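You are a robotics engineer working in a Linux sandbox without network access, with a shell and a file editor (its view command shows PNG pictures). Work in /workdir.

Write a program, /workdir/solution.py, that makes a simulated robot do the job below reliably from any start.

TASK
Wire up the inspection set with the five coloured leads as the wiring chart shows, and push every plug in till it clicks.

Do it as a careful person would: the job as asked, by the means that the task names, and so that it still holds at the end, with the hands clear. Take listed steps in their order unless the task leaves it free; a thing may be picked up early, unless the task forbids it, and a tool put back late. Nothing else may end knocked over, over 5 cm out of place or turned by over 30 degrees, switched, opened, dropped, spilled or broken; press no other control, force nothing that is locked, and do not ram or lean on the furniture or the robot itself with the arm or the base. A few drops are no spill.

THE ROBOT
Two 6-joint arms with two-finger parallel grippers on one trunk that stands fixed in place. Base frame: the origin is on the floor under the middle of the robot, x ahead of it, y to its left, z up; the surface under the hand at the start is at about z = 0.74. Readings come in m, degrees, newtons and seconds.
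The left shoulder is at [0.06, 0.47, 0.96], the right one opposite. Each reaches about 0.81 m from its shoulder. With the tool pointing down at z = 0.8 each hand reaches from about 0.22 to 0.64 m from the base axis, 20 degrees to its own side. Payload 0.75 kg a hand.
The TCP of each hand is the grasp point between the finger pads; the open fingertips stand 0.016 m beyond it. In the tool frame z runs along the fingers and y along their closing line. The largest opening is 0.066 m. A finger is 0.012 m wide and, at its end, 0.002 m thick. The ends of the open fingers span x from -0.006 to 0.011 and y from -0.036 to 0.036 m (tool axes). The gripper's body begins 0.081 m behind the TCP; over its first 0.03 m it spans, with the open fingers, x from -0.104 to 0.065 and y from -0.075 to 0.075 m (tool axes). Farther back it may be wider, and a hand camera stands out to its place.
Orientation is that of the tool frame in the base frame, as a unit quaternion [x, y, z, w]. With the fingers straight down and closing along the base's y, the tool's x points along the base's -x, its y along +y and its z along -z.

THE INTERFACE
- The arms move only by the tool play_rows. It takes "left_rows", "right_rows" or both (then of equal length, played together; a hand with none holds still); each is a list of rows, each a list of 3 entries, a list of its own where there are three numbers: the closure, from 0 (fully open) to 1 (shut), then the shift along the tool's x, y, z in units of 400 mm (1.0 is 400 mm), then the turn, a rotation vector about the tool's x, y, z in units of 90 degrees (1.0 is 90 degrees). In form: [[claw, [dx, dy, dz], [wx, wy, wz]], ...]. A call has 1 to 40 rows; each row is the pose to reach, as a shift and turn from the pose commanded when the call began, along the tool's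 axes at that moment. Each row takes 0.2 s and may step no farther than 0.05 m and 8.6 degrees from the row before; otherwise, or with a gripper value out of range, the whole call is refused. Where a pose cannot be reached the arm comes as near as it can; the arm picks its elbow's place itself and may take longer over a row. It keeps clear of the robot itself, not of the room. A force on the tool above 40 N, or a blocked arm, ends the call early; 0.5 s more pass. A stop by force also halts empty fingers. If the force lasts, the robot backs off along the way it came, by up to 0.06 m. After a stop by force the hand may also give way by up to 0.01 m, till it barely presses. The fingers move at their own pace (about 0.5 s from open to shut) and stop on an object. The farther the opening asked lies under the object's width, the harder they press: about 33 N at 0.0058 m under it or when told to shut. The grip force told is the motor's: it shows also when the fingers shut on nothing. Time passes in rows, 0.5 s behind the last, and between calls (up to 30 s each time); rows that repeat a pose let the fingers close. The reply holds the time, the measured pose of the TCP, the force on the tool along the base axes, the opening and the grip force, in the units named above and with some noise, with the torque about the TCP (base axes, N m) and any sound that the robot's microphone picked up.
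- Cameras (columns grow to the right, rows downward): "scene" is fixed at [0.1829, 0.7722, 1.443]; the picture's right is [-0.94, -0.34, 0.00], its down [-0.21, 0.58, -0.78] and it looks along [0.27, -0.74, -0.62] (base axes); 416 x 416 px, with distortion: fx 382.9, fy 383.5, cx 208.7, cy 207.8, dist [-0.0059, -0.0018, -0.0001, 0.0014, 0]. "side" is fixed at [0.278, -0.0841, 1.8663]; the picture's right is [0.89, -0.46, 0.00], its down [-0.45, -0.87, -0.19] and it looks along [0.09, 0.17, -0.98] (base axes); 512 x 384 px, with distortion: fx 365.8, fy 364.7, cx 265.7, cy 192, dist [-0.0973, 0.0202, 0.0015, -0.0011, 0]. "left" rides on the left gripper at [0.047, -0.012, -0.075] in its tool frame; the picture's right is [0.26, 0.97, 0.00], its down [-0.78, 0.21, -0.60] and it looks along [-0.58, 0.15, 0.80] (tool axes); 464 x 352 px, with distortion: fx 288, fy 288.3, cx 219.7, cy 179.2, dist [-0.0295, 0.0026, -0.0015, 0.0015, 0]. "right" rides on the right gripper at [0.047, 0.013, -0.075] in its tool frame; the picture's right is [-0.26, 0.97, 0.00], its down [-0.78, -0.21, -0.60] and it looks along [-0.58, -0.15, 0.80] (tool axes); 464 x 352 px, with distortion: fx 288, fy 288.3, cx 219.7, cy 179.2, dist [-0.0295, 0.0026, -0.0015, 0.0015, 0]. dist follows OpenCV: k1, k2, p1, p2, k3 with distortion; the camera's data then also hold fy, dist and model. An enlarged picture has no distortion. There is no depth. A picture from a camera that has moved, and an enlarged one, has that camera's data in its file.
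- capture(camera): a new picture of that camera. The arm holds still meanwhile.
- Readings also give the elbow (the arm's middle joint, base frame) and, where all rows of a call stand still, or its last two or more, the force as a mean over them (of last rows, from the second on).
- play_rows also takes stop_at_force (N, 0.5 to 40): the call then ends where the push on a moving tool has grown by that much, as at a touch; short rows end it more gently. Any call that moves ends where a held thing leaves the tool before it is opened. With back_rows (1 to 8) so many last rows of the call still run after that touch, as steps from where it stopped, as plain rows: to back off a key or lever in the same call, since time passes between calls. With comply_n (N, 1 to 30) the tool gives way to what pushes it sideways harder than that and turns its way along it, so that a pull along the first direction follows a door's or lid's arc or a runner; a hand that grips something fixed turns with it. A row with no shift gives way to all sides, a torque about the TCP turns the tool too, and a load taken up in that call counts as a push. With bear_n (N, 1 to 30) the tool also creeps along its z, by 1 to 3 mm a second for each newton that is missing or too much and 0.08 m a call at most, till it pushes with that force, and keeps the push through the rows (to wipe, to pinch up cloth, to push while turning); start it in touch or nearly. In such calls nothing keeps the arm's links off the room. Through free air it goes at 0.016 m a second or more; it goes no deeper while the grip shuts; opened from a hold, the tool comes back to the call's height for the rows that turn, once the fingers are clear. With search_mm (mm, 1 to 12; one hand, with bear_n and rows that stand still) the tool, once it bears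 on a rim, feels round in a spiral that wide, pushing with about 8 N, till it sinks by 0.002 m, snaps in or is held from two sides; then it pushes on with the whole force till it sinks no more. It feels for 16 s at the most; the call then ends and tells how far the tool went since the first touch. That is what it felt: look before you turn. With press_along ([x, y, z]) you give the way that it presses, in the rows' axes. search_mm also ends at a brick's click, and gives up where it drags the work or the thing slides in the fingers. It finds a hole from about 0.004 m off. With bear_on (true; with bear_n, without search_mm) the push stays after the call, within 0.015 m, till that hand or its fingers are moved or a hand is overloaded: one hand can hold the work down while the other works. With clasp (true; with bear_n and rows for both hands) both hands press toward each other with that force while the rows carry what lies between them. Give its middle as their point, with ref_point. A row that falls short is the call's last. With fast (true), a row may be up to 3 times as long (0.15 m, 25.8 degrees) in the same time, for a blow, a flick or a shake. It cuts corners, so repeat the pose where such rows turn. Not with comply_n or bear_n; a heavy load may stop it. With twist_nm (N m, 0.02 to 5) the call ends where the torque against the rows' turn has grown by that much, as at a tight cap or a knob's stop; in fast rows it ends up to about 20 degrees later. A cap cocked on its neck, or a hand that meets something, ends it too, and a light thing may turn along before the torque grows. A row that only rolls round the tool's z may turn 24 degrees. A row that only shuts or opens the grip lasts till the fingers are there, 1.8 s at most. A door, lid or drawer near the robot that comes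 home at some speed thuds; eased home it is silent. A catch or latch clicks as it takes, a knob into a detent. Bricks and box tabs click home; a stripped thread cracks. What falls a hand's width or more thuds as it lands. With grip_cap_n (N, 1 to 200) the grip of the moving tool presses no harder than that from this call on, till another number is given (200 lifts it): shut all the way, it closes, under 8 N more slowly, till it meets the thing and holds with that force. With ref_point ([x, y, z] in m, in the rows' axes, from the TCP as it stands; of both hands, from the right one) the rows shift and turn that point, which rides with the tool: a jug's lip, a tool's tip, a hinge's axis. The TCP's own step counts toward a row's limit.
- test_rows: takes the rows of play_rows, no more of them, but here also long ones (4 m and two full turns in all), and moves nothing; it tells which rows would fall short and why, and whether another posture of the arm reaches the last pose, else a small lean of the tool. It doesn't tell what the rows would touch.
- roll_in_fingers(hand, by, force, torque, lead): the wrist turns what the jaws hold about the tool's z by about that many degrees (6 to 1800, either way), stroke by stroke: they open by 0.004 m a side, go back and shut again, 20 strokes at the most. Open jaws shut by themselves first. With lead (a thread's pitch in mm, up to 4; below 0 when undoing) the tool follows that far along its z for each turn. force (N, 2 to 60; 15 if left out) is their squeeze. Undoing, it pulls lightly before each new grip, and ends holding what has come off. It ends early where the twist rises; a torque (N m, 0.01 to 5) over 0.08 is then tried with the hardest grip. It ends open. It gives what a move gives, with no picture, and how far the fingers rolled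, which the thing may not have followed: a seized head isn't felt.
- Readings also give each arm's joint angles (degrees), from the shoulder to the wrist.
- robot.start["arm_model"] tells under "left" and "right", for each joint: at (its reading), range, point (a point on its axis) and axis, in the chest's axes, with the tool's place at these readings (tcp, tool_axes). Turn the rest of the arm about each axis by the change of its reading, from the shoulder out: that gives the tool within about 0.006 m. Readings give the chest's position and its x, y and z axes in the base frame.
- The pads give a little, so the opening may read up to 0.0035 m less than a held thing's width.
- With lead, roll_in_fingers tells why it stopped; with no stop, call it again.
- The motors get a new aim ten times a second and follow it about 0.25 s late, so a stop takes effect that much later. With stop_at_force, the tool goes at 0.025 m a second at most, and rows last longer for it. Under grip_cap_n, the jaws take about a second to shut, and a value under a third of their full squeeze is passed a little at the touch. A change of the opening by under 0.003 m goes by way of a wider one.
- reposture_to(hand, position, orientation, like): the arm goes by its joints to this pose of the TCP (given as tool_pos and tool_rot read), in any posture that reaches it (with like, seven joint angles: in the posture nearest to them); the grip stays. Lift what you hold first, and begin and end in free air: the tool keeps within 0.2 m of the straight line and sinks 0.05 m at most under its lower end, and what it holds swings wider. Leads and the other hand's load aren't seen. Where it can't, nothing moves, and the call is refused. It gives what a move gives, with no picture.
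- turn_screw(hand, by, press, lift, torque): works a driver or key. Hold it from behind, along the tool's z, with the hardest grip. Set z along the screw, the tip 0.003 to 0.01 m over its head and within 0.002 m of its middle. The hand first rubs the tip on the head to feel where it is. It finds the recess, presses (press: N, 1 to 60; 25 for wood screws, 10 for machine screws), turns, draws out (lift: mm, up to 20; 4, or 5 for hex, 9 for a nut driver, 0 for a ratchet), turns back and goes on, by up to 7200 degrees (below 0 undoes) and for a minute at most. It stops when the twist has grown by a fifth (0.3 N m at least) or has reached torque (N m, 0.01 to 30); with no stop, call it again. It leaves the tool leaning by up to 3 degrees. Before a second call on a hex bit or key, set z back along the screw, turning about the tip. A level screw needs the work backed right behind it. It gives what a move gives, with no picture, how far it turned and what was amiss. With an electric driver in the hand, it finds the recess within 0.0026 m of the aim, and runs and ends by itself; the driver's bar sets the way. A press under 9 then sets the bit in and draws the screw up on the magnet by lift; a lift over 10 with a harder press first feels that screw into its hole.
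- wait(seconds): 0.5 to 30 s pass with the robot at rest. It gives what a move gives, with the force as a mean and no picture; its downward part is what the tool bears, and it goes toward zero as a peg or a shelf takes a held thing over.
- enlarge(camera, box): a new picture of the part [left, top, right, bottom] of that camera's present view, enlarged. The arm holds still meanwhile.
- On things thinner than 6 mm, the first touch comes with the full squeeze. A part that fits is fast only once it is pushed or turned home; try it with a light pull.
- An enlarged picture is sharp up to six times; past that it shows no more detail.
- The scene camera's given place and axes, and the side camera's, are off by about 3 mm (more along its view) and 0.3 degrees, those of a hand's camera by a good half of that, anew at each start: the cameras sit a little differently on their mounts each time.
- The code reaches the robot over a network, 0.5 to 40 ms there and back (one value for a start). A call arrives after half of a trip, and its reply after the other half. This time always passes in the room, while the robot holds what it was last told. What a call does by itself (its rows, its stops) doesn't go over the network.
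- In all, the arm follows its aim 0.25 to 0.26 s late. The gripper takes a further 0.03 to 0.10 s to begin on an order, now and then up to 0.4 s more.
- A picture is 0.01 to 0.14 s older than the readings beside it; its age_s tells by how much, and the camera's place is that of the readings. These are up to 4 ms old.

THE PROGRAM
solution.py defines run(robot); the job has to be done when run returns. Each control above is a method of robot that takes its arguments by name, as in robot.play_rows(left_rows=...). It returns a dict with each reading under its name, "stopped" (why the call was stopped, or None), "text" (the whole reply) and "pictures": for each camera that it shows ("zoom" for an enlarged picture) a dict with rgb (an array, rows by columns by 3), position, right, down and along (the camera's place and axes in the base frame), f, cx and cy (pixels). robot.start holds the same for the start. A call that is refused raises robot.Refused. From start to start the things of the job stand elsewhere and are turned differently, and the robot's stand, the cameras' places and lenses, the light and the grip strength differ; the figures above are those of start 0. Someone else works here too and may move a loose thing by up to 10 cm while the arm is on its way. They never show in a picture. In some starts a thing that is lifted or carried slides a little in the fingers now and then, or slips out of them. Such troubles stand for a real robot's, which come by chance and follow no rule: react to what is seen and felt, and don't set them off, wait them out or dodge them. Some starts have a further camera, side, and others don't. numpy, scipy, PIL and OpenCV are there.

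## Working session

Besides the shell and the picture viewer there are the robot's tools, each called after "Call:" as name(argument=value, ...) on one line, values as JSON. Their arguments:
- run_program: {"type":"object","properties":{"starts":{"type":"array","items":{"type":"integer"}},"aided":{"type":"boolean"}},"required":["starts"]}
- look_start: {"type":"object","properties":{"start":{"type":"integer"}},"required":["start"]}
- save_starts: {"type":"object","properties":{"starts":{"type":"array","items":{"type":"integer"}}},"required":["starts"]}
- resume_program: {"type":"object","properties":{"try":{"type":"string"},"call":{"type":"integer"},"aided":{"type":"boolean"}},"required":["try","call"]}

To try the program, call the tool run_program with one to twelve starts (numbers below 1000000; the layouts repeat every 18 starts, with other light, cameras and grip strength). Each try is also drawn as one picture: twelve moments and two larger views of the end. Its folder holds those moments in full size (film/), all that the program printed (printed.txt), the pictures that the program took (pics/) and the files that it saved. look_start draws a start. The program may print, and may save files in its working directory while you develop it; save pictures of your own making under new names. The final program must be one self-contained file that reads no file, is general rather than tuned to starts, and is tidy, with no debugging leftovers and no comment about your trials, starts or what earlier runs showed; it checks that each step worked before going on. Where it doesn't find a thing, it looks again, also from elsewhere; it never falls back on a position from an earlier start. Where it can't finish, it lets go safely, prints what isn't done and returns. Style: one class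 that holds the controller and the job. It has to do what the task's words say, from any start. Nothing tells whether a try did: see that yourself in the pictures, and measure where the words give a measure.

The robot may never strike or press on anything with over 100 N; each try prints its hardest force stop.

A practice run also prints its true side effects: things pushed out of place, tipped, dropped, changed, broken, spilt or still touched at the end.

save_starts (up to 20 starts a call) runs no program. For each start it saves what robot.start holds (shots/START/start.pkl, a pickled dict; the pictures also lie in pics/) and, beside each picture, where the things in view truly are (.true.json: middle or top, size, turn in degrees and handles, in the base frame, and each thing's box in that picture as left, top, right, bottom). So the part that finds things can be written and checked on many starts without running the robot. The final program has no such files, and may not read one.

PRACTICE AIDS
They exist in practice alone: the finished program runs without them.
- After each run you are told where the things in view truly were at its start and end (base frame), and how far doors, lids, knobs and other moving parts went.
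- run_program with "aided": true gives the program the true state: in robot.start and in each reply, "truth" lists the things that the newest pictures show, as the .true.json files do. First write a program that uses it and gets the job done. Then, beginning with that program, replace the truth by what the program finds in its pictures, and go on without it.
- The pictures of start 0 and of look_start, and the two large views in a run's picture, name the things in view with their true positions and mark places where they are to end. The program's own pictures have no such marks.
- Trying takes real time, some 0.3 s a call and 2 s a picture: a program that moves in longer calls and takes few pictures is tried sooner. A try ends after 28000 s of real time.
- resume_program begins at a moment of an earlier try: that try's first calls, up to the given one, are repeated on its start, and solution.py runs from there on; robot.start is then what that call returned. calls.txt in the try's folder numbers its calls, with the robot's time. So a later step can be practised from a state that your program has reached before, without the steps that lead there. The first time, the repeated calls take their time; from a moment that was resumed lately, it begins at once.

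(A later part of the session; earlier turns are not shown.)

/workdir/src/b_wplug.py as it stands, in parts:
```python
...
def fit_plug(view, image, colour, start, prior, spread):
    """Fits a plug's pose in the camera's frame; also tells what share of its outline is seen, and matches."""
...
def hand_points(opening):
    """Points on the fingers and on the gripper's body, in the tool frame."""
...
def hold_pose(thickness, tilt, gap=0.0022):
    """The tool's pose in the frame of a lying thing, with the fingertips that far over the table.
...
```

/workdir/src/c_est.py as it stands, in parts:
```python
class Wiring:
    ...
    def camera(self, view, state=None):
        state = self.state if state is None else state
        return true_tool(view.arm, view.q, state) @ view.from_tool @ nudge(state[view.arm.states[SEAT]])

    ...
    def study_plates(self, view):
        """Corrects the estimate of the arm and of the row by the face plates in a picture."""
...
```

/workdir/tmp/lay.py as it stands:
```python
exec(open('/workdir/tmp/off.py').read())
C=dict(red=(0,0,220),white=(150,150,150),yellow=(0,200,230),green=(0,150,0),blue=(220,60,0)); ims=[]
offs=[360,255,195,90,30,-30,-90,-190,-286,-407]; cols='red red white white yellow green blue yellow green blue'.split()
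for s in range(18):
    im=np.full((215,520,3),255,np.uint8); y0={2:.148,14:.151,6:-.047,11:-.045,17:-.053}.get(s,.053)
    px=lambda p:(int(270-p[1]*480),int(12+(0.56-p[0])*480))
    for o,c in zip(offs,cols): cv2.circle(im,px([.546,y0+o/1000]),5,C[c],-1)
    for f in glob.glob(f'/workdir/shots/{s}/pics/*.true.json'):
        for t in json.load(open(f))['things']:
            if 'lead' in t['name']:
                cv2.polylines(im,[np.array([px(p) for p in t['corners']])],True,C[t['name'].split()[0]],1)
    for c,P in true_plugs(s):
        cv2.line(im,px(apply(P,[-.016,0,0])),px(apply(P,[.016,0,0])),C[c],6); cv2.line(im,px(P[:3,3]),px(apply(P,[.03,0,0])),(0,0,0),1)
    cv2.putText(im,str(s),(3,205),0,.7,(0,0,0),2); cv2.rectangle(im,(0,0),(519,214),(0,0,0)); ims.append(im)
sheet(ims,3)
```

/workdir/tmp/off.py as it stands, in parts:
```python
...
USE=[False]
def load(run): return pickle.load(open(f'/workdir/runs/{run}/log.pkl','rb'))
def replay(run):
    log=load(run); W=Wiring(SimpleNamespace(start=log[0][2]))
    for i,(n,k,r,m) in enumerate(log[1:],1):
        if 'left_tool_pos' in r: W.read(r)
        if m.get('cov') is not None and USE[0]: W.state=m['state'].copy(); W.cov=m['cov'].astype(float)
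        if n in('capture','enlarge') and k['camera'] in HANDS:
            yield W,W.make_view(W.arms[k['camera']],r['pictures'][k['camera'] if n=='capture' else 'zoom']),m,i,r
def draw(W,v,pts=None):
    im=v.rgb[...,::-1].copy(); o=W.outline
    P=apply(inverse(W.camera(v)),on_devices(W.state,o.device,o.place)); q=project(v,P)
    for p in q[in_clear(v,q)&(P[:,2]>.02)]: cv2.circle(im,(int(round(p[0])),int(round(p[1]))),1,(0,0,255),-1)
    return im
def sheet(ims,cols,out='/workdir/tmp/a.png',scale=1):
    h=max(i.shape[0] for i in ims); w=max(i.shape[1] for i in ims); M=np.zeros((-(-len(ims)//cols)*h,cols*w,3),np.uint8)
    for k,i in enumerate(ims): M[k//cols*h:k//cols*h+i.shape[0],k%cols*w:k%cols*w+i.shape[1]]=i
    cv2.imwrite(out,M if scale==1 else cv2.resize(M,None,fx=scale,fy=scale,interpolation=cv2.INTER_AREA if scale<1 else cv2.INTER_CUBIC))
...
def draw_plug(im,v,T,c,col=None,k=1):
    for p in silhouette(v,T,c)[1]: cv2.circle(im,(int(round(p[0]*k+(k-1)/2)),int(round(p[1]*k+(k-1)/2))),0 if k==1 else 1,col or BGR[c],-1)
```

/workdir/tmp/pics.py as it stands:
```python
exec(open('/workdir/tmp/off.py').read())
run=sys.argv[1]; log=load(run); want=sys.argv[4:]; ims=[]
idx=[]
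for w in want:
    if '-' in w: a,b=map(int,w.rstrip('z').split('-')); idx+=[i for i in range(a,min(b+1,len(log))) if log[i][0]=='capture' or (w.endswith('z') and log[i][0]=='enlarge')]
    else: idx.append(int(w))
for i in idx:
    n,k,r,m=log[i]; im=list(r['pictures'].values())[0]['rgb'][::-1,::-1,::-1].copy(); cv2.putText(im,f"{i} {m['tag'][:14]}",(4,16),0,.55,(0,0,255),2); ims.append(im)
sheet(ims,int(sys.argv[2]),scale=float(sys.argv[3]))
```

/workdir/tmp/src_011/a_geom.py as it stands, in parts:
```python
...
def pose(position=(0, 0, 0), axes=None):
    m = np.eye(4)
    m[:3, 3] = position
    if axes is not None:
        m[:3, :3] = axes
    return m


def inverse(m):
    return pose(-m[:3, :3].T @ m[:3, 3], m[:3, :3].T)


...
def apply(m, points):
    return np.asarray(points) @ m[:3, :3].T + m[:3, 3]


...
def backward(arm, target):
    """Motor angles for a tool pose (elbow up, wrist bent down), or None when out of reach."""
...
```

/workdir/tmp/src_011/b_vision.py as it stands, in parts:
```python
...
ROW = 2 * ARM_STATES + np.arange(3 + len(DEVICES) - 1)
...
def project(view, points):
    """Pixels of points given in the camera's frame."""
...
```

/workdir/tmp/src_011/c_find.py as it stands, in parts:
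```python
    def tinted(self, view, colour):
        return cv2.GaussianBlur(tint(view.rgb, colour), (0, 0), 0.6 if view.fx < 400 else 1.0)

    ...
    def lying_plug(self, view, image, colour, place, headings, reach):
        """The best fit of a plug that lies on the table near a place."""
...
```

```bash
cd /workdir; for s in 1 3 4; do echo == $s; python3 tmp/sum.py 012_start$s | head -26; done
```

```text
== 1
52 k0 seeL @l(454,353,-19) snap10 gap-0.8 =>T
88 k1 seeL @l(436,292,-35) snap10 gap-0.3 =>T
120 k3 seeL @l(436,125,12) snap12 gap-0.1 =>T
171 k2 seeL @l(465,234,27) snap13 gap0.9 =>T
203 k4 seeL @l(447,67,14) snap15 gap-0.9 =>T
245 k5 seeR @r(376,-67,25) rest(295,60,61) =>T
271 k8 seeR @r(405,-123,5) snap18 gap-1.4 =>T
311 k7 seeL @l(478,-4,-19) rest(434,-40,-26) =>T
334 k7 seeR @r(443,-46,-44) snap14 gap-1.3 =>T
373 k5 seeR @r(318,17,96) rest(475,-20,0) =>T
395 k5 seeR @r(476,-18,32) rest(475,-20,0) =>T
416 k5 seeR @r(476,-18,34) rest(475,-20,0) =>T
437 k5 seeR @r(475,-19,34) rest(475,-20,0) =>T
458 k5 seeR @r(479,-18,32) rest(475,-20,0) =>T
479 k5 seeR @r(473,-17,36) rest(475,-20,0) =>T
500 k5 seeR @r(477,-19,32) rest(475,-20,0) =>T
521 k5 seeR @r(476,-18,30) rest(475,-20,0) =>T
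544 k5 seeR @r(476,-16,34) rest(475,-20,0) =>T
567 k5 seeR @r(478,-19,31) rest(475,-20,0) =>T
588 k5 seeR @r(477,-20,30) rest(475,-20,0) =>T
609 k5 seeR @r(476,-19,33) rest(475,-20,0) =>T
630 k5 seeR @r(477,-19,29) rest(475,-20,0) =>T
651 k5 seeR @r(477,-20,29) rest(475,-20,0) =>T
672 k5 seeR @r(474,-20,34) rest(475,-20,0) =>T
694 k5 seeR @r(479,-21,30) rest(475,-20,0) =>T
718 k5 seeR @r(479,-18,31) rest(475,-20,0) =>T
== 3
64 k9 seeR @r(478,-385,-35) snap14 gap-1.1 =>T
105 k4 seeL @l(453,23,23) snap17 gap-0.5 =>T
149 k5 seeR @r(421,-109,25) rest(297,120,49) =>T
179 k8 seeR @r(427,-137,-27) snap10 gap-1.0 =>T
218 k7 seeR @r(486,-36,-23) snap12 gap-0.3 =>T
253 k6 seeR @r(516,-334,-32) cov252 dragT =>T
274 k6 seeR @r(516,-297,1) cov20 dragT =>T
293 k6 seeR @r(493,-281,19) STOP304wire =>F
312 k5 seeL =>F
320 k2 seeL @l(510,308,-18) m0.45 snap12 gap-0.3 =>T
356 k3 seeL @l(489,245,13) cov316 dragT =>T
376 k3 seeL @l(491,211,1) snap13 gap-0.3 =>T
409 k1 seeL @l(362,292,37) snap15 gap-0.8 =>T
450 k0 seeL @l(338,411,84) snap13 gap-0.2 =>T
482 k5 seeR @r(345,-19,87) cov8 rest(298,-80,0) =>T
505 k5 seeR @r(305,-74,54) NOSIGHT =>F
515 k5 seeR @r(305,-75,54) rest(298,-80,0) =>T
536 k5 seeR @r(304,-73,52) rest(298,-80,0) =>T
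557 k6 seeR @r(508,-285,14) snap14 gap-1.9 =>T
592 k5 seeR @r(305,-73,52) rest(298,-80,0) =>T
614 k5 seeR @r(300,-73,52) NOSIGHT =>F
624 k5 seeR @r(300,-73,52) rest(298,-80,0) =>T
645 k5 seeR @r(301,-73,51) rest(298,-80,0) =>T
666 k5 seeR @r(304,-75,49) rest(298,-80,0) =>T
687 k5 seeR @r(298,-74,52) rest(298,-80,0) =>T
708 k5 seeR @r(302,-73,49) rest(298,-80,0) =>T
== 4
52 k3 seeL @l(458,124,-32) snap14 gap-0.4 =>T
90 k1 seeL @l(482,276,-21) snap12 gap0.2 =>T
128 k0 seeL @l(505,336,-20) PUSH_HOME [ 2.07 0.75 -2.32] PUSH_HOME [ 1.44 1.32 -2.74] PUSH_HOME [ 2.06 -0.34 -0.8 ] PUSH_HOME [ 1.62 0.56 -3.42] PUSH_HOME [ 2.07 1.59 -2.16] PUSH_HOME [ 1.71 -1.17 -2.34] rest(477,380,14) =>F
234 k2 seeL @l(494,178,-17) snap15 gap-0.6 =>T
268 k4 seeL @l(456,-5,-22) snap19 gap-0.4 =>T
308 k5 seeR @r(437,-108,9) rest(396,40,0) =>T
337 k9 seeR @r(335,-278,-8) snap13 gap-0.7 =>T
375 k8 seeR @r(436,-153,-29) snap13 gap-1.8 =>T
414 k7 seeR @r(432,-65,-41) snap12 gap-0.7 =>T
449 k5 seeR =>F
454 k5 seeR @r(462,-56,53) rest(476,-20,0) =>T
475 k5 seeR @r(475,-19,36) rest(476,-20,0) =>T
497 k5 seeR @r(478,-16,35) rest(476,-20,0) =>T
518 k5 seeR @r(476,-17,34) rest(476,-20,0) =>T
540 k5 seeR @r(477,-18,35) rest(476,-20,0) =>T
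563 k5 seeR @r(476,-18,34) rest(476,-20,0) =>T
586 k5 seeR @r(473,-18,36) rest(476,-20,0) =>T
609 k5 seeR @r(474,-16,36) rest(476,-20,0) =>T
632 k5 seeR @r(475,-17,36) rest(476,-20,0) =>T
655 k5 seeR @r(475,-16,35) rest(476,-20,0) =>T
678 k5 seeR @r(477,-18,33) rest(476,-20,0) =>T
701 k5 seeR @r(475,-16,36) rest(476,-20,0) =>T
723 k5 seeR @r(478,-19,33) rest(476,-20,0) =>T
746 k5 seeR @r(477,-17,34) rest(476,-20,0) =>T
769 k5 seeR @r(477,-17,35) rest(476,-20,0) =>T
791 k5 seeR @r(477,-16,34) rest(476,-20,0) =>T
```

```bash
cd /workdir/tmp; cat > t20.py <<'E'
from off import *
log=load('012_start0'); W=Wiring(SimpleNamespace(start=log[0][2]))
a=W.arms['right']; print(a.upper,a.fore,a.reach,np.degrees(a.limits))
for y in (-0.035,-0.015,0,0.025,0.045,0.064,0.085):
    row=[]
    for t in (20,25,30,35,40,45,50,55):
        T=pose([0.545-0.016,y,0.78])@hold_pose(0.015,np.radians(t))
        q=backward(a,T)
        row.append('   --    ' if q is None else f'{np.degrees(q[2]):3.0f}/{np.degrees(q[4]):3.0f}/{np.degrees(q[3]):3.0f}')
    print(y,*row)
for t in (40,45,50,55):
    T=pose([0.45,0,0.7475])@hold_pose(0.015,np.radians(t)); print(t,apply(T,hand_points(0.03))[:,2].min()-0.74, apply(T,[0.047,0,-0.075])[2]-0.74)
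E
python3 t20.py; python3 lay.py 2>/dev/null | head -22
```

```text
[0.06 0.   0.3 ] 0.29998096606284874 0.19971634885506995 [[-175.  175.]
 [-104.   70.]
 [   2.  178.]
 [-175.  175.]
 [-105.  126.]
 [-175.  175.]]
-0.035  37/ 66/-16  45/ 59/-22  52/ 53/-28  57/ 49/-36  61/ 46/-45  65/ 44/-55  67/ 44/-64  69/ 45/-74
-0.015    --      33/ 65/-21  42/ 58/-27  48/ 53/-35  53/ 50/-43  57/ 47/-52  60/ 47/-61  63/ 47/-70
0    --        --      32/ 63/-26  41/ 57/-33  46/ 53/-41  51/ 50/-50  54/ 49/-58  57/ 49/-67
0.025    --        --        --        --      30/ 60/-38  37/ 56/-46  42/ 53/-54  45/ 53/-62
0.045    --        --        --        --        --        --      25/ 60/-50  31/ 57/-58
0.064    --        --        --        --        --        --        --        --    
0.085    --        --        --        --        --        --        --        --    
40 0.0015572123903134782 0.04684132754605197
45 0.001492893218813518 0.03896955262170054
50 0.0014339555568810836 0.030817939199835
55 0.0013808479557111397 0.022448525980674594
```

```bash
cd /workdir; sed -n '/^wire 128/,/push_home 1[67]/p' runs/012_start4/dev.txt | cut -c1-130 | tail -32; grep study_row runs/012_start*/dev.txt; sed -n '/^wire 235/,/=wire/p' runs/012_start5/dev.txt | grep -v '  mv' | cut -c1-130;  sed -n '/^wire 293/,/=wire/p' runs/012_start3/dev.txt | cut -c1-130 | tail -16
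```

```text
     mv 1550 r  err [-0.6 -0.2 -0.3] F [-4.5, -6.3, -0.4] q [55. 43. 49. -5. 81. 56.]
   note_plugs 1551-1552 r -> n g(478,-20,33) b(383,-172,74)
wire 1553 5
     mv 1553 r wire err [-0.2 -0.   0.6] F [-4.0, -3.9, -0.4] q [55. 43. 49. -5. 81. 56.]
   note_plugs 1554-1555 r -> n g(478,-20,33) b(384,-169,74)
     mv 1556 r wire err [0.2 0.  2. ] F [2.6, 5.0, -1.2] q [50. 36. 81. -9. 39. 26.]
     mv 1557 r wire err [ 0.6 -0.7 -3. ] F [-0.9, -0.2, 0.7] q [ 50.  39.  82. -10.  34.  27.]
   sight_plug 1558-1558 r green (478,-20,33) 0.0150 -> [n (479,-18,32)] 
  cover 1558 0
     mv 1559 r wire err [ 0.3  0.8 -0. ] F [-3.4, -4.4, 0.5] q [ 49.  48.  72. -10.  36.  27.]
   sight_plug 1560-1560 r green (479,-18,32) 0.0060 -> [n (479,-19,32)] 
     mv 1561 r close_on err [0.5 0.4 0.2] F [-4.0, -4.2, 1.6] q [ 49.  53.  68. -10.  35.  26.]
  close_on 1561-1562 r (479,-19,32) (-2,0,180) 0.0160 -> True 0.0148
     mv 1563 r wire err [ 0.6 -1.6 -1.4] F [1.3, -0.1, -3.0] q [49. 47. 67. -8. 42. 23.]
   watch 1564-1565 r -> True m0.82 grip [5.7 1.1 9.3] tilt 29.2 w0.0148
 resting_place 1566-1565 r 5 -> (476,-20,0) 
     mv 1566 r carry err [ 0.7 -0.4  0.6] F [-3.1, -3.7, 0.1] q [ 54.  50.  59. -26.  55.  69.]
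   carry 1566-1566 r (476,-20,0) -> True 
     mv 1567 r carry err [-0.4 -0.1  1. ] F [0.2, -0.4, 1.4] q [ 54.  52.  60. -27.  53.  71.]
   carry 1567-1567 r (476,-20,0) -> True 
     mv 1568 r carry err [-1.4  0.2 -1.3] F [-4.0, -4.5, 1.7] q [ 54.  57.  60. -28.  49.  73.]
   carry 1568-1568 r (476,-20,0) -> True 
     mv 1571 r let_go err [0.3 1.1 0.9] F [4.4, 5.5, -2.3] q [ 56.  50.  65. -28.  51.  74.]
   let_go 1569-1571 r -> None 
 put_down 1567-1571 r (476,-20,0) -> None 
=wire 1553-1571 -> True 
     mv 1572 r  err [-0.2  0.   0.9] F [2.2, 2.2, -2.0] q [ 56.  46.  64. -26.  56.  71.]
     mv 1573 r  err [-0.4 -0.1 -1.2] F [-2.1, -1.8, -0.5] q [55. 42. 50. -5. 81. 56.]
   note_plugs 1574-1575 r -> n g(475,-19,35) b(384,-169,74)
     mv 1576 l  err [ 0.9  0.3 -1.4] F [-2.8, 2.0, -0.8] q [ 22. -17. 124.  -8.  68.  20.]
     mv 1577 r  err [-0.6  1.6  7.7] F [3.6, 1.8, 0.9] q [ 20. -19. 124.   1.  67.  21.]
seated [1, 2, 3, 4, 7, 8, 9]
runs/012_start0/dev.txt:     mv 5 l study_row err [-0.3  1.4 -5.3] F [-1.2, 2.9, 0.0] q [ 67.   5. 125. -64.  50. 111.]
runs/012_start0/dev.txt:     mv 7 l study_row err [ 0.8  1.4 -2.3] F [-4.0, 5.1, 1.1] q [ 61.  36.  85. -49.  48.  92.]
runs/012_start0/dev.txt:     mv 9 l study_row err [-0.8  1.4 -1.7] F [3.6, -0.8, -1.1] q [ 25.   9. 121. -19.  29.  39.]
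runs/012_start0/dev.txt:     mv 11 l study_row err [ 0.1 -1.8  2.8] F [-3.8, 2.9, 1.1] q [ 40.  17. 113. -23.  23.  38.]
runs/012_start0/dev.txt:     mv 13 l study_row err [-0.8 -0.  -3.2] F [-0.2, 0.8, -3.9] q [ 40.  15. 112. -21.  26.  36.]
runs/012_start0/dev.txt:     mv 14 l study_row err [-0.8  0.7  3.4] F [1.1, -0.8, -0.7] q [ 21. -18. 124.  -4.  66.  23.]
runs/012_start0/dev.txt:     mv 15 r study_row err [-0.9  0.  -4.7] F [-0.3, -3.0, 0.6] q [ 67.   5. 125. -63.  50. 111.]
runs/012_start0/dev.txt:     mv 17 r study_row err [-0.2 -0.7 -0.4] F [-2.7, -5.6, 0.5] q [ 61.  35.  85. -49.  50.  91.]
runs/012_start0/dev.txt:     mv 19 r study_row err [-2.8 -1.4 -2.9] F [4.3, 2.7, -1.8] q [ 25.   9. 121. -20.  32.  40.]
runs/012_start0/dev.txt:     mv 21 r study_row err [ 0.9 -1.   1.1] F [-2.7, -1.9, 1.3] q [ 39.  17. 113. -23.  25.  37.]
runs/012_start0/dev.txt: study_row 5-22 -> True [540.68  58.86  10.87  41.19  41.49  41.91  41.83  41.81]
runs/012_start1/dev.txt:     mv 5 l study_row err [-0.   0.4 -3.8] F [-0.8, 4.0, -0.2] q [ 67.   5. 125. -63.  50. 110.]
runs/012_start1/dev.txt:     mv 7 l study_row err [-0.8  1.4 -4.6] F [-2.6, 5.6, 0.9] q [ 61.  36.  86. -51.  50.  91.]
runs/012_start1/dev.txt:     mv 9 l study_row err [-0.8  1.  -1.7] F [3.5, -1.6, -2.2] q [ 25.   9. 122. -20.  32.  37.]
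runs/012_start1/dev.txt:     mv 11 l study_row err [ 1.  -2.2  3.3] F [-2.6, 3.4, 0.4] q [ 39.  17. 113. -24.  25.  36.]
runs/012_start1/dev.txt:     mv 13 l study_row err [-1.6  0.6 -4.6] F [0.4, 0.2, -2.6] q [ 39.  16. 112. -22.  28.  34.]
runs/012_start1/dev.txt:     mv 14 l study_row err [0.  0.8 3.5] F [2.9, -1.6, -1.3] q [ 21. -18. 124.  -6.  68.  22.]
runs/012_start1/dev.txt:     mv 15 r study_row err [-0.8  0.1 -3. ] F [-1.1, -4.4, 0.6] q [ 67.   5. 125. -64.  50. 111.]
runs/012_start1/dev.txt:     mv 17 r study_row err [-1.3 -0.1 -3.5] F [-2.9, -5.7, 1.2] q [ 62.  35.  84. -49.  49.  91.]
runs/012_start1/dev.txt:     mv 19 r study_row err [-1.6  0.2 -2. ] F [2.9, 1.9, -2.9] q [ 26.   9. 121. -19.  31.  40.]
runs/012_start1/dev.txt:     mv 21 r study_row err [0.6 0.6 3. ] F [-3.6, -2.7, 2.0] q [ 40.  17. 112. -23.  25.  38.]
runs/012_start1/dev.txt: study_row 5-22 -> True [543.51  52.99   1.42  41.36  41.62  41.87  41.79  41.78]
runs/012_start2/dev.txt:     mv 5 l study_row err [-0.8  0.9 -2.6] F [0.0, 4.6, -0.1] q [ 67.   5. 125. -63.  50. 111.]
runs/012_start2/dev.txt:     mv 7 l study_row err [-1.2  1.2 -3.1] F [-2.6, 5.1, 0.6] q [ 61.  35.  86. -48.  51.  90.]
runs/012_start2/dev.txt:     mv 9 l study_row err [-1.4  0.4 -1.2] F [4.8, -2.9, -3.1] q [ 25.   9. 122. -18.  33.  38.]
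runs/012_start2/dev.txt:     mv 11 l study_row err [ 0.2 -1.3  2.3] F [-1.3, 2.0, 2.1] q [ 39.  17. 112. -20.  27.  35.]
runs/012_start2/dev.txt:     mv 13 l study_row err [-0.4  0.7 -3.5] F [0.0, 0.7, -3.4] q [ 39.  15. 111. -19.  30.  34.]
runs/012_start2/dev.txt:     mv 14 l study_row err [0.2 0.4 3.9] F [4.0, -2.6, 0.0] q [ 20. -18. 124.  -1.  70.  20.]
runs/012_start2/dev.txt:     mv 15 r study_row err [-0.2 -0.8 -3.7] F [-1.7, -4.1, -1.2] q [ 67.   5. 125. -63.  49. 111.]
runs/012_start2/dev.txt:     mv 17 r study_row err [-2.6  0.1 -3.2] F [-3.2, -5.8, 0.8] q [ 61.  35.  85. -48.  50.  90.]
runs/012_start2/dev.txt:     mv 19 r study_row err [-1.  -1.4 -0.3] F [4.5, 2.5, -1.2] q [ 25.   8. 122. -17.  29.  38.]
runs/012_start2/dev.txt:     mv 21 r study_row err [-0.3  1.4  1.6] F [-1.2, -2.7, 0.9] q [ 40.  17. 113. -21.  22.  36.]
runs/012_start2/dev.txt:     mv 23 r study_row err [ 0.  -0.7 -1.5] F [-1.6, -3.9, 1.1] q [ 67.  21. 106. -57.  47. 103.]
runs/012_start2/dev.txt: study_row 5-24 -> True [546.11 146.67 -13.    33.41  41.78  41.97  41.76  41.79]
runs/012_start3/dev.txt:     mv 5 l study_row err [-1.  -0.9 -2.5] F [0.1, 2.6, 0.4] q [ 67.   5. 125. -64.  50. 111.]
runs/012_start3/dev.txt:     mv 7 l study_row err [-1.9  1.1 -3.6] F [-3.2, 6.0, 0.9] q [ 61.  35.  86. -47.  50.  90.]
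runs/012_start3/dev.txt:     mv 9 l study_row err [-1.5  0.1 -1.6] F [2.9, -1.3, -1.1] q [ 25.   9. 121. -17.  32.  39.]
runs/012_start3/dev.txt:     mv 11 l study_row err [ 0.6 -0.6  1.8] F [-2.6, 2.2, 1.2] q [ 39.  17. 113. -21.  25.  37.]
runs/012_start3/dev.txt:     mv 13 l study_row err [ 0.  -0.2 -2.4] F [-0.2, 0.1, -2.8] q [ 39.  15. 112. -19.  28.  35.]
runs/012_start3/dev.txt:     mv 14 l study_row err [-0.3  0.4  3.9] F [4.3, -1.9, 0.8] q [ 20. -18. 124.  -1.  68.  22.]
runs/012_start3/dev.txt:     mv 15 r study_row err [-0.8 -0.5 -4.7] F [-1.7, -3.4, 0.1] q [ 67.   5. 125. -63.  50. 110.]
runs/012_start3/dev.txt:     mv 17 r study_row err [-1.  -0.9 -2.6] F [-2.6, -4.8, 0.3] q [ 60.  35.  86. -48.  51.  91.]
runs/012_start3/dev.txt:     mv 19 r study_row err [-0.3 -0.2 -0.7] F [4.1, 1.7, -1.6] q [ 24.   9. 121. -18.  33.  40.]
runs/012_start3/dev.txt:     mv 21 r study_row err [-0.   0.2  0.4] F [-3.3, -2.7, 1.4] q [ 39.  17. 113. -21.  27.  38.]
runs/012_start3/dev.txt: study_row 5-22 -> True [545.98  59.54   9.6   41.59  41.85  41.92  41.84  41.71]
runs/012_start4/dev.txt:     mv 5 l study_row err [-1.3 -0.3 -3.7] F [-0.8, 2.9, 0.3] q [ 67.   5. 125. -63.  49. 110.]
runs/012_start4/dev.txt:     mv 7 l study_row err [-0.5  0.8 -4.2] F [-2.5, 5.0, 0.9] q [ 62.  36.  85. -53.  51.  89.]
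runs/012_start4/dev.txt:     mv 9 l study_row err [-1.5  0.5 -1.2] F [2.9, -2.4, -2.9] q [ 26.   8. 123. -25.  33.  40.]
runs/012_start4/dev.txt:     mv 11 l study_row err [ 0.1 -0.7  1.7] F [-2.2, 2.0, 0.0] q [ 40.  17. 112. -28.  26.  35.]
runs/012_start4/dev.txt:     mv 13 l study_row err [-1.   0.4 -2.8] F [0.2, 0.2, -2.2] q [ 40.  15. 111. -26.  30.  33.]
runs/012_start4/dev.txt:     mv 14 l study_row err [ 0.2 -0.1  4.1] F [3.2, -2.3, 0.4] q [ 21. -19. 126.  -9.  67.  20.]
runs/012_start4/dev.txt:     mv 15 r study_row err [-0.8 -0.5 -4.1] F [-0.8, -3.0, 0.0] q [ 67.   5. 125. -63.  50. 110.]
runs/012_start4/dev.txt:     mv 17 r study_row err [-0.4 -1.8 -3.7] F [-1.7, -5.2, 0.1] q [ 61.  36.  85. -45.  49.  91.]
runs/012_start4/dev.txt:     mv 19 r study_row err [-1.2 -0.9 -1.1] F [2.4, 1.8, -1.9] q [ 24.   9. 120. -15.  31.  39.]
runs/012_start4/dev.txt:     mv 21 r study_row err [1.  1.9 2. ] F [-3.0, -2.3, 1.3] q [ 39.  17. 113. -18.  24.  37.]
runs/012_start4/dev.txt: study_row 5-22 -> True [548.07  46.91  -6.13  26.57  40.46  41.96  41.85  42.  ]
runs/012_start5/dev.txt:     mv 5 l study_row err [-0.7  1.1 -5.2] F [-1.3, 4.3, 0.0] q [ 67.   5. 125. -64.  49. 111.]
runs/012_start5/dev.txt:     mv 7 l study_row err [-0.9  0.7 -2.7] F [-2.0, 5.5, 0.3] q [ 62.  35.  86. -49.  50.  88.]
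runs/012_start5/dev.txt:     mv 9 l study_row err [-0.6  1.1 -1.8] F [4.1, -2.1, -1.1] q [ 25.   9. 122. -19.  31.  35.]
runs/012_start5/dev.txt:     mv 11 l study_row err [ 1.1 -0.7  1.8] F [-3.4, 2.4, 1.1] q [ 39.  17. 113. -22.  24.  33.]
runs/012_start5/dev.txt:     mv 13 l study_row err [-1.1 -0.1 -2.4] F [0.4, 0.5, -2.7] q [ 39.  15. 112. -19.  28.  30.]
runs/012_start5/dev.txt:     mv 14 l study_row err [-0.9 -0.3  4.3] F [2.6, -2.1, -0.4] q [ 21. -18. 125.  -3.  67.  18.]
runs/012_start5/dev.txt:     mv 15 r study_row err [-1.4  0.9 -3.5] F [-1.4, -4.0, 0.4] q [ 67.   5. 125. -64.  50. 111.]
runs/012_start5/dev.txt:     mv 17 r study_row err [-1.9 -0.9 -1. ] F [-3.0, -4.9, 0.7] q [ 61.  34.  87. -46.  49.  89.]
runs/012_start5/dev.txt:     mv 19 r study_row err [-1.5 -0.7 -2.4] F [3.6, 2.6, -0.9] q [ 24.   9. 122. -16.  31.  38.]
runs/012_start5/dev.txt:     mv 21 r study_row err [1.1 0.7 1.7] F [-2.8, -3.0, -0.2] q [ 39.  17. 113. -20.  25.  35.]
runs/012_start5/dev.txt: study_row 5-22 -> True [548.25  51.89  -3.42  41.65  41.78  41.91  41.86  41.85]
wire 235 8
   note_plugs 236-238 r -> n g(424,-112,-13)
   sight_plug 241-241 r green (424,-112,-13) 0.0150 -> [n (426,-113,-14)] 
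  cover 241 0
   sight_plug 243-243 r green (426,-113,-14) 0.0060 -> [n (426,-113,-13)] 
  close_on 244-245 r (426,-113,-13) (-2,0,180) 0.0160 -> True 0.0149
   watch 247-248 r -> True m0.60 grip [ 4.7  0.5 10.4] tilt 25.7 w0.0149
   carry 249-249 r (500,-231,0) -> True 
   watch 250-251 r -> True m0.81 grip [ 6.1 -0.1 13.2] tilt 8.8 w0.0149
 resting_place 252-251 r 8 -> (437,-200,-35) 
   carry 252-252 r (437,-200,-35) -> True 
   carry 253-253 r (437,-200,-35) -> True 
   carry 254-254 r (437,-200,-35) -> True 
   let_go 255-257 r -> None 
 put_down 253-257 r (437,-200,-35) -> None 
=wire 235-257 -> False 
wire 293 6
     mv 293 r wire err [ 0.4 -0.8 -3.8] F [7.6, 1.7, 0.4] q [21. 31. 68.  5. 93. 22.]
   note_plugs 294-296 r -> n b(491,-282,19)
     mv 297 r wire err [-0.3  2.3  5.6] F [3.5, 2.4, -1.9] q [  26.    8.  135. -126.    9.  133.]
     mv 298 r wire err [-1.  -1.  -3.1] F [0.7, 0.3, 2.1] q [  26.   18.  135. -156.   17.  164.]
   sight_plug 299-299 r blue (491,-282,19) 0.0150 -> [n (493,-281,19)] 
  cover 299 0
     mv 300 r wire err [ 2.  -0.3  0. ] F [-3.8, -1.3, 1.8] q [  25.   27.  126. -159.   17.  167.]
   sight_plug 301-301 r blue (493,-281,19) 0.0060 -> [n (493,-281,19)] 
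     mv 302 r close_on err [ 0.1 -0.2 -0.3] F [-2.6, -1.5, 2.5] q [  25.   32.  122. -162.   18.  169.]
  close_on 302-303 r (493,-281,19) (-6,0,180) 0.0170 -> True 0.0159
!STOP 304 wire stopped in row 10 (right hand): the held thing left the tool; the commanded pose is now the measured one [0.1, -1.1
     mv 304 r wire err [-0.4 -2.4 -0.3] F [0.1, -1.1, -0.1] q [  24.   22.  123. -142.    9.  148.]
     mv 307 r let_go err [2.6 0.6 7.5] F [4.1, 1.2, -2.7] q [  25.   12.  129. -124.    7.  130.]
   let_go 305-307 r -> None 
=wire 293-307 -> False 
```

```bash
cd /workdir/tmp; cat > t21.py <<'E'
from off import *
USE[0]=True
ims=[]
for W,v,m,i,r in replay('012_start4'):
    if i in (6,8,10,12,14,137,139,142,145) or (i>128 and len(ims)<9 and v.fx<400):
        im=draw(W,v); cv2.putText(im,f'{i} {W.state[ROW[3]]*1000:.1f} {np.sqrt(W.cov[ROW[3],ROW[3]])*1000:.1f}',(5,15),0,.5,(0,0,255),2); ims.append(im)
    if len(ims)>=9: break
sheet(ims,3)
E
python3 t21.py; python3 - <<'E'
import json,glob
for s in range(18):
    d={}
    for f in glob.glob(f'/workdir/shots/{s}/pics/*.true.json'):
        j=json.load(open(f))
        for t in j['things']:
            if 'plug' not in t['name'] and 'lead' not in t['name']: d[t['name']]=t['centre']
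    if s<3: print(s,d,[k for k in j if k!='things'])
E
```

```text
0 {} ['time_s']
1 {} ['time_s']
2 {} ['time_s']
```

View /workdir/tmp/a.png

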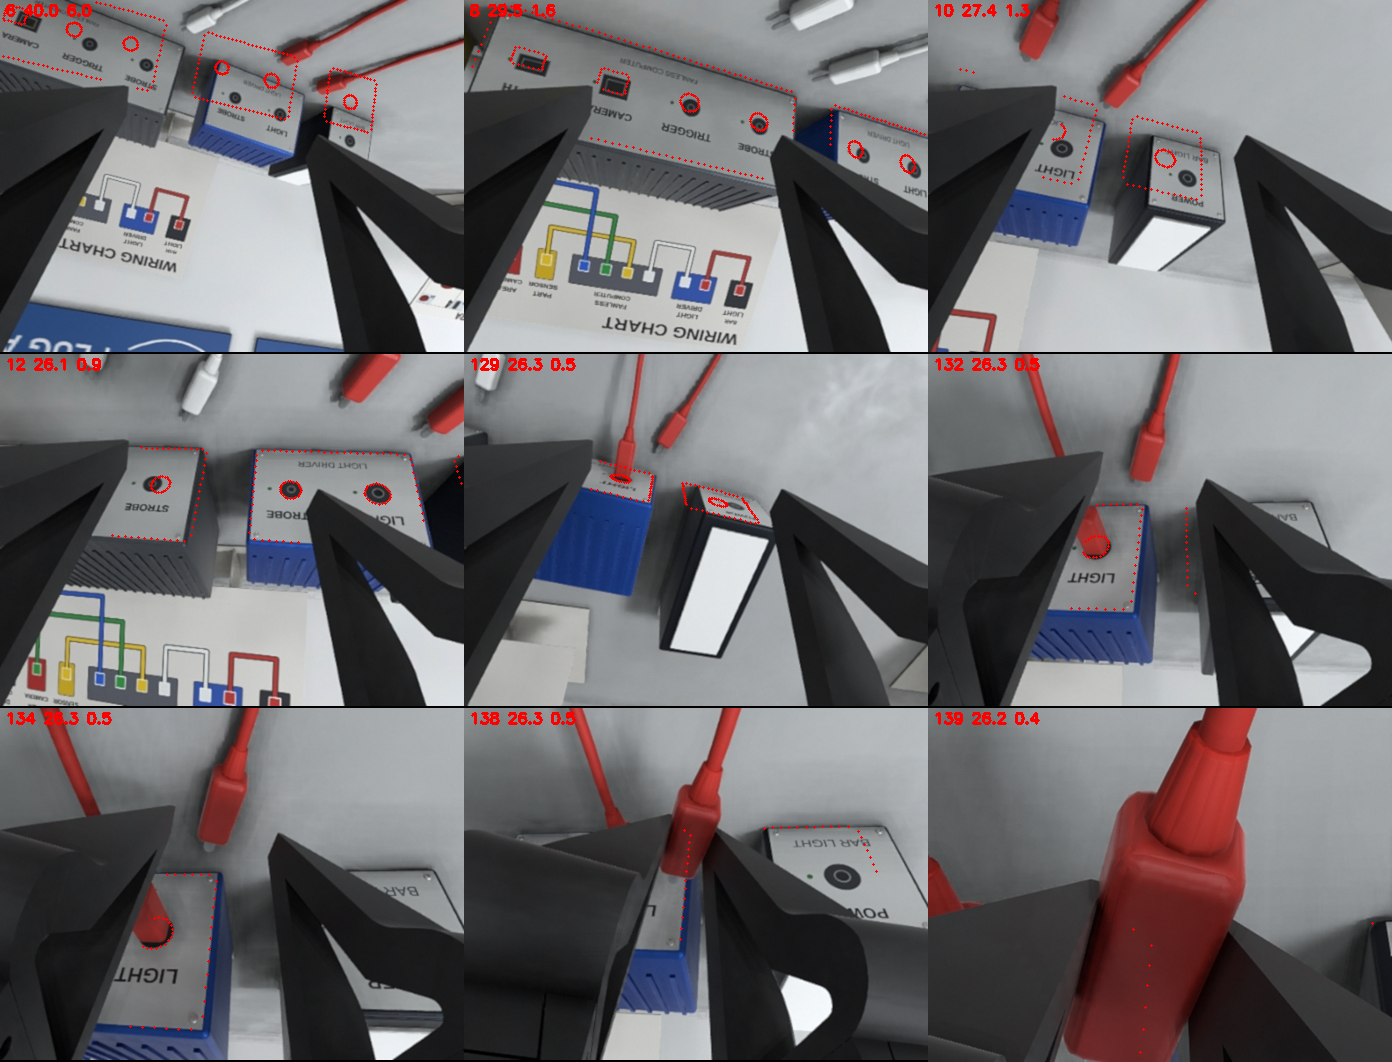

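```bash
cd /workdir; grep -n 'sight_plug\|note_plugs\|close_on\|cover' runs/012_start3/dev.txt | sed -n '1,400p' | awk -F: '{print $2}' | awk '{split($2,a,"-"); if (a[1]>=253 && a[1]<=312) print}' | cut -c1-110; python3 tmp/pics.py 012_start3 4 0.75 256 259 263 277 280 284 294 299 301 309 506 511
```

```text
   note_plugs 255-256 r -> n b(514,-332,-32)
   sight_plug 259-259 r blue (514,-332,-32) 0.0150 -> [n (516,-334,-32)] 
  cover 259 252
   sight_plug 263-263 r blue (516,-334,-32) 0.0100 -> [n (516,-335,-32)] 
     mv 265 r close_on err [ 0.2 -0.4  0. ] F [-3.7, -1.6, 2.2] q [ 29.  34. 107. -42.  36.  97.]
  close_on 265-266 r (486,-316,-32) (-2,0,180) 0.0045 -> True 0.0031
   note_plugs 273-273 r -> n b(512,-297,1)
   note_plugs 275-275 r -> n b(513,-297,1)
   sight_plug 278-278 r blue (513,-297,1) 0.0150 -> [n (516,-297,1)] 
  cover 278 20
   sight_plug 282-282 r blue (516,-297,1) 0.0100 -> [n (515,-297,1)] 
     mv 284 r close_on err [ 0.2 -0.2  0.3] F [-4.0, -1.1, 1.4] q [ 24.  34. 107. -32.  21.  54.]
  close_on 284-285 r (515,-297,1) (-2,0,180) 0.0170 -> True 0.0159
   note_plugs 292-292 r -> n b(491,-282,19)
   note_plugs 294-296 r -> n b(491,-282,19)
   sight_plug 299-299 r blue (491,-282,19) 0.0150 -> [n (493,-281,19)] 
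  cover 299 0
   sight_plug 301-301 r blue (493,-281,19) 0.0060 -> [n (493,-281,19)] 
     mv 302 r close_on err [ 0.1 -0.2 -0.3] F [-2.6, -1.5, 2.5] q [  25.   32.  122. -162.   18.  169.]
  close_on 302-303 r (493,-281,19) (-6,0,180) 0.0170 -> True 0.0159
   note_plugs 310-311 r -> n b(505,-285,15)Traceback (most recent call last):
  File "/workdir/tmp/pics.py", line 8, in <module>
    n,k,r,m=log[i]; im=list(r['pictures'].values())[0]['rgb'][::-1,::-1,::-1].copy(); cv2.putText(im,f"{i} {m['tag'][:14]}",(4,16),0,.55,(0,0,255),2); ims.append(im)
                       ~~~~~~~~~~~~~~~~~~~~~~~~~~~~^^^
IndexError: list index out of range
```

View /workdir/tmp/a.png

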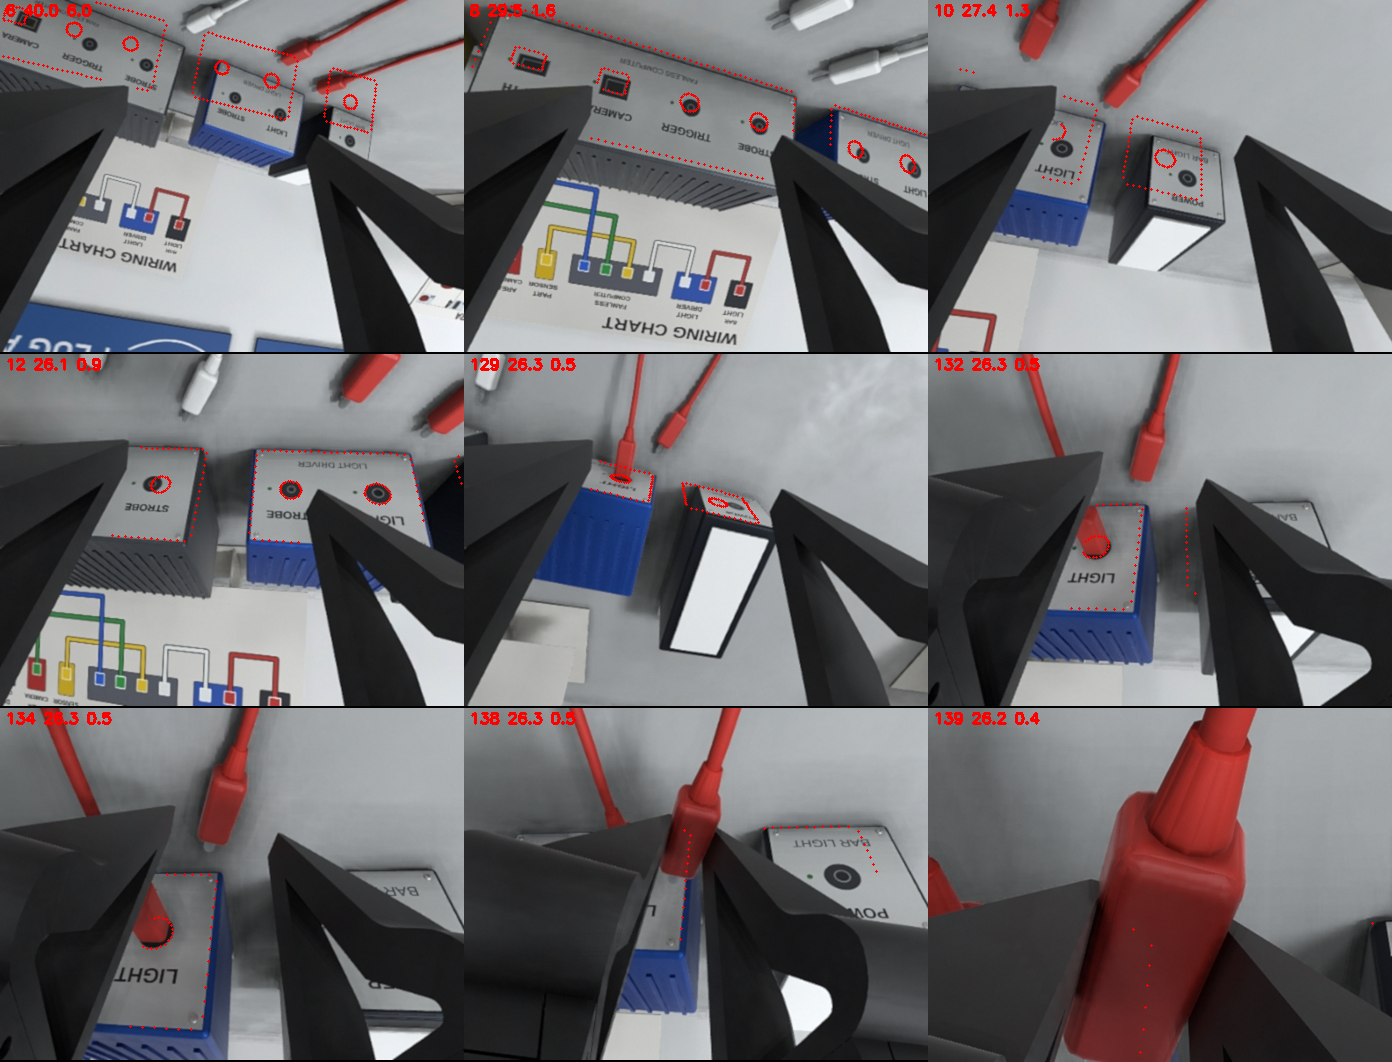

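```bash
cd /workdir; sed -i "s/    n,k,r,m=log\[i\]; im=/    n,k,r,m=log[i]\n    if not r.get('pictures'): continue\n    im=/" tmp/pics.py; cat tmp/pics.py | tail -7; python3 tmp/pics.py 012_start3 4 0.75 255 259 263 273 278 294 299 301 310 506-512
```

```text
    if '-' in w: a,b=map(int,w.rstrip('z').split('-')); idx+=[i for i in range(a,min(b+1,len(log))) if log[i][0]=='capture' or (w.endswith('z') and log[i][0]=='enlarge')]
    else: idx.append(int(w))
for i in idx:
    n,k,r,m=log[i]
    if not r.get('pictures'): continue
    im=list(r['pictures'].values())[0]['rgb'][::-1,::-1,::-1].copy(); cv2.putText(im,f"{i} {m['tag'][:14]}",(4,16),0,.55,(0,0,255),2); ims.append(im)
sheet(ims,int(sys.argv[2]),scale=float(sys.argv[3]))
```

View /workdir/tmp/a.png

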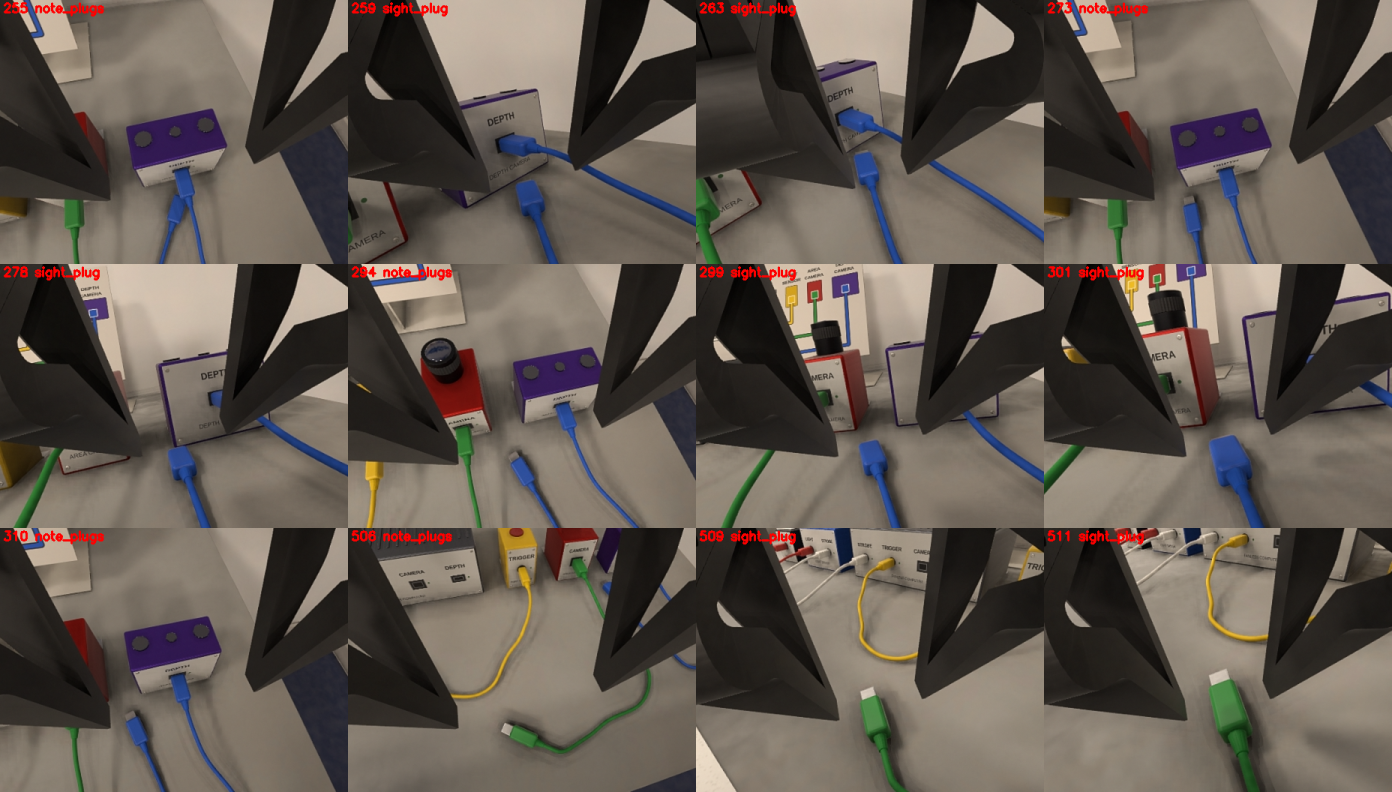

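```bash
cd /workdir/tmp; grep -h 'sight_plug' ../runs/012_start*/dev.txt | grep None | cut -c1-90; cat > t22.py <<'E'
from off import *
USE[0]=True
ims=[]
for W,v,m,i,r in replay('012_start3'):
    if i in (509,511):
        W.study_plates(v)
        img=W.tinted(v,'green')
        f=W.lying_plug(v,img,'green',[.305,-.074],np.radians(54+np.array([-12,-6,0,6,12])),0.006)
        print(i,f.match,f.seen,f.pose[:3,3],np.degrees(Rotation.from_matrix(f.pose[:3,:3]).as_euler('ZYX')))
        st=inverse(W.camera(v))@f.pose
        g=st
        for _ in range(3):
            f2=fit_plug(v,img,'green',g,st,[0.005,0.005,0.002,0.2,0.1,0.15]); g=f2.pose
        P=W.camera(v)@f2.pose; print('  free',f2.match,P[:3,3],np.degrees(Rotation.from_matrix(P[:3,:3]).as_euler('ZYX')))
        for T in (st,g):
            im=cv2.resize(v.rgb[...,::-1],None,fx=4,fy=4,interpolation=cv2.INTER_CUBIC); draw_plug(im,v,T,'green',k=4)
            c=(project(v,st[None,:3,3])[0]*4).astype(int); ims.append(im[max(c[1]-280,0):c[1]+200,c[0]-170:c[0]+170])
    if i>511: break
sheet(ims,4)
E
python3 t22.py
```

```text
   sight_plug 511-511 r green (305,-74,54) 0.0060 -> [n None] 
   sight_plug 620-620 r green (300,-73,52) 0.0060 -> [n None] 
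   sight_plug 903-903 r green (302,-72,48) 0.0060 -> [n None] 
509 0.6527777777777778 1.0 [ 0.3  -0.07  0.75] [53.96 -0.27 -3.53]
  free 0.8309859154929577 [ 0.3  -0.07  0.75] [53.55 -0.18 -8.  ]
511 0.5492957746478874 1.0 [ 0.31 -0.07  0.75] [54.01 -0.79 -1.51]
  free 0.625 [ 0.31 -0.07  0.75] [55.02 -7.51 -2.25]
```

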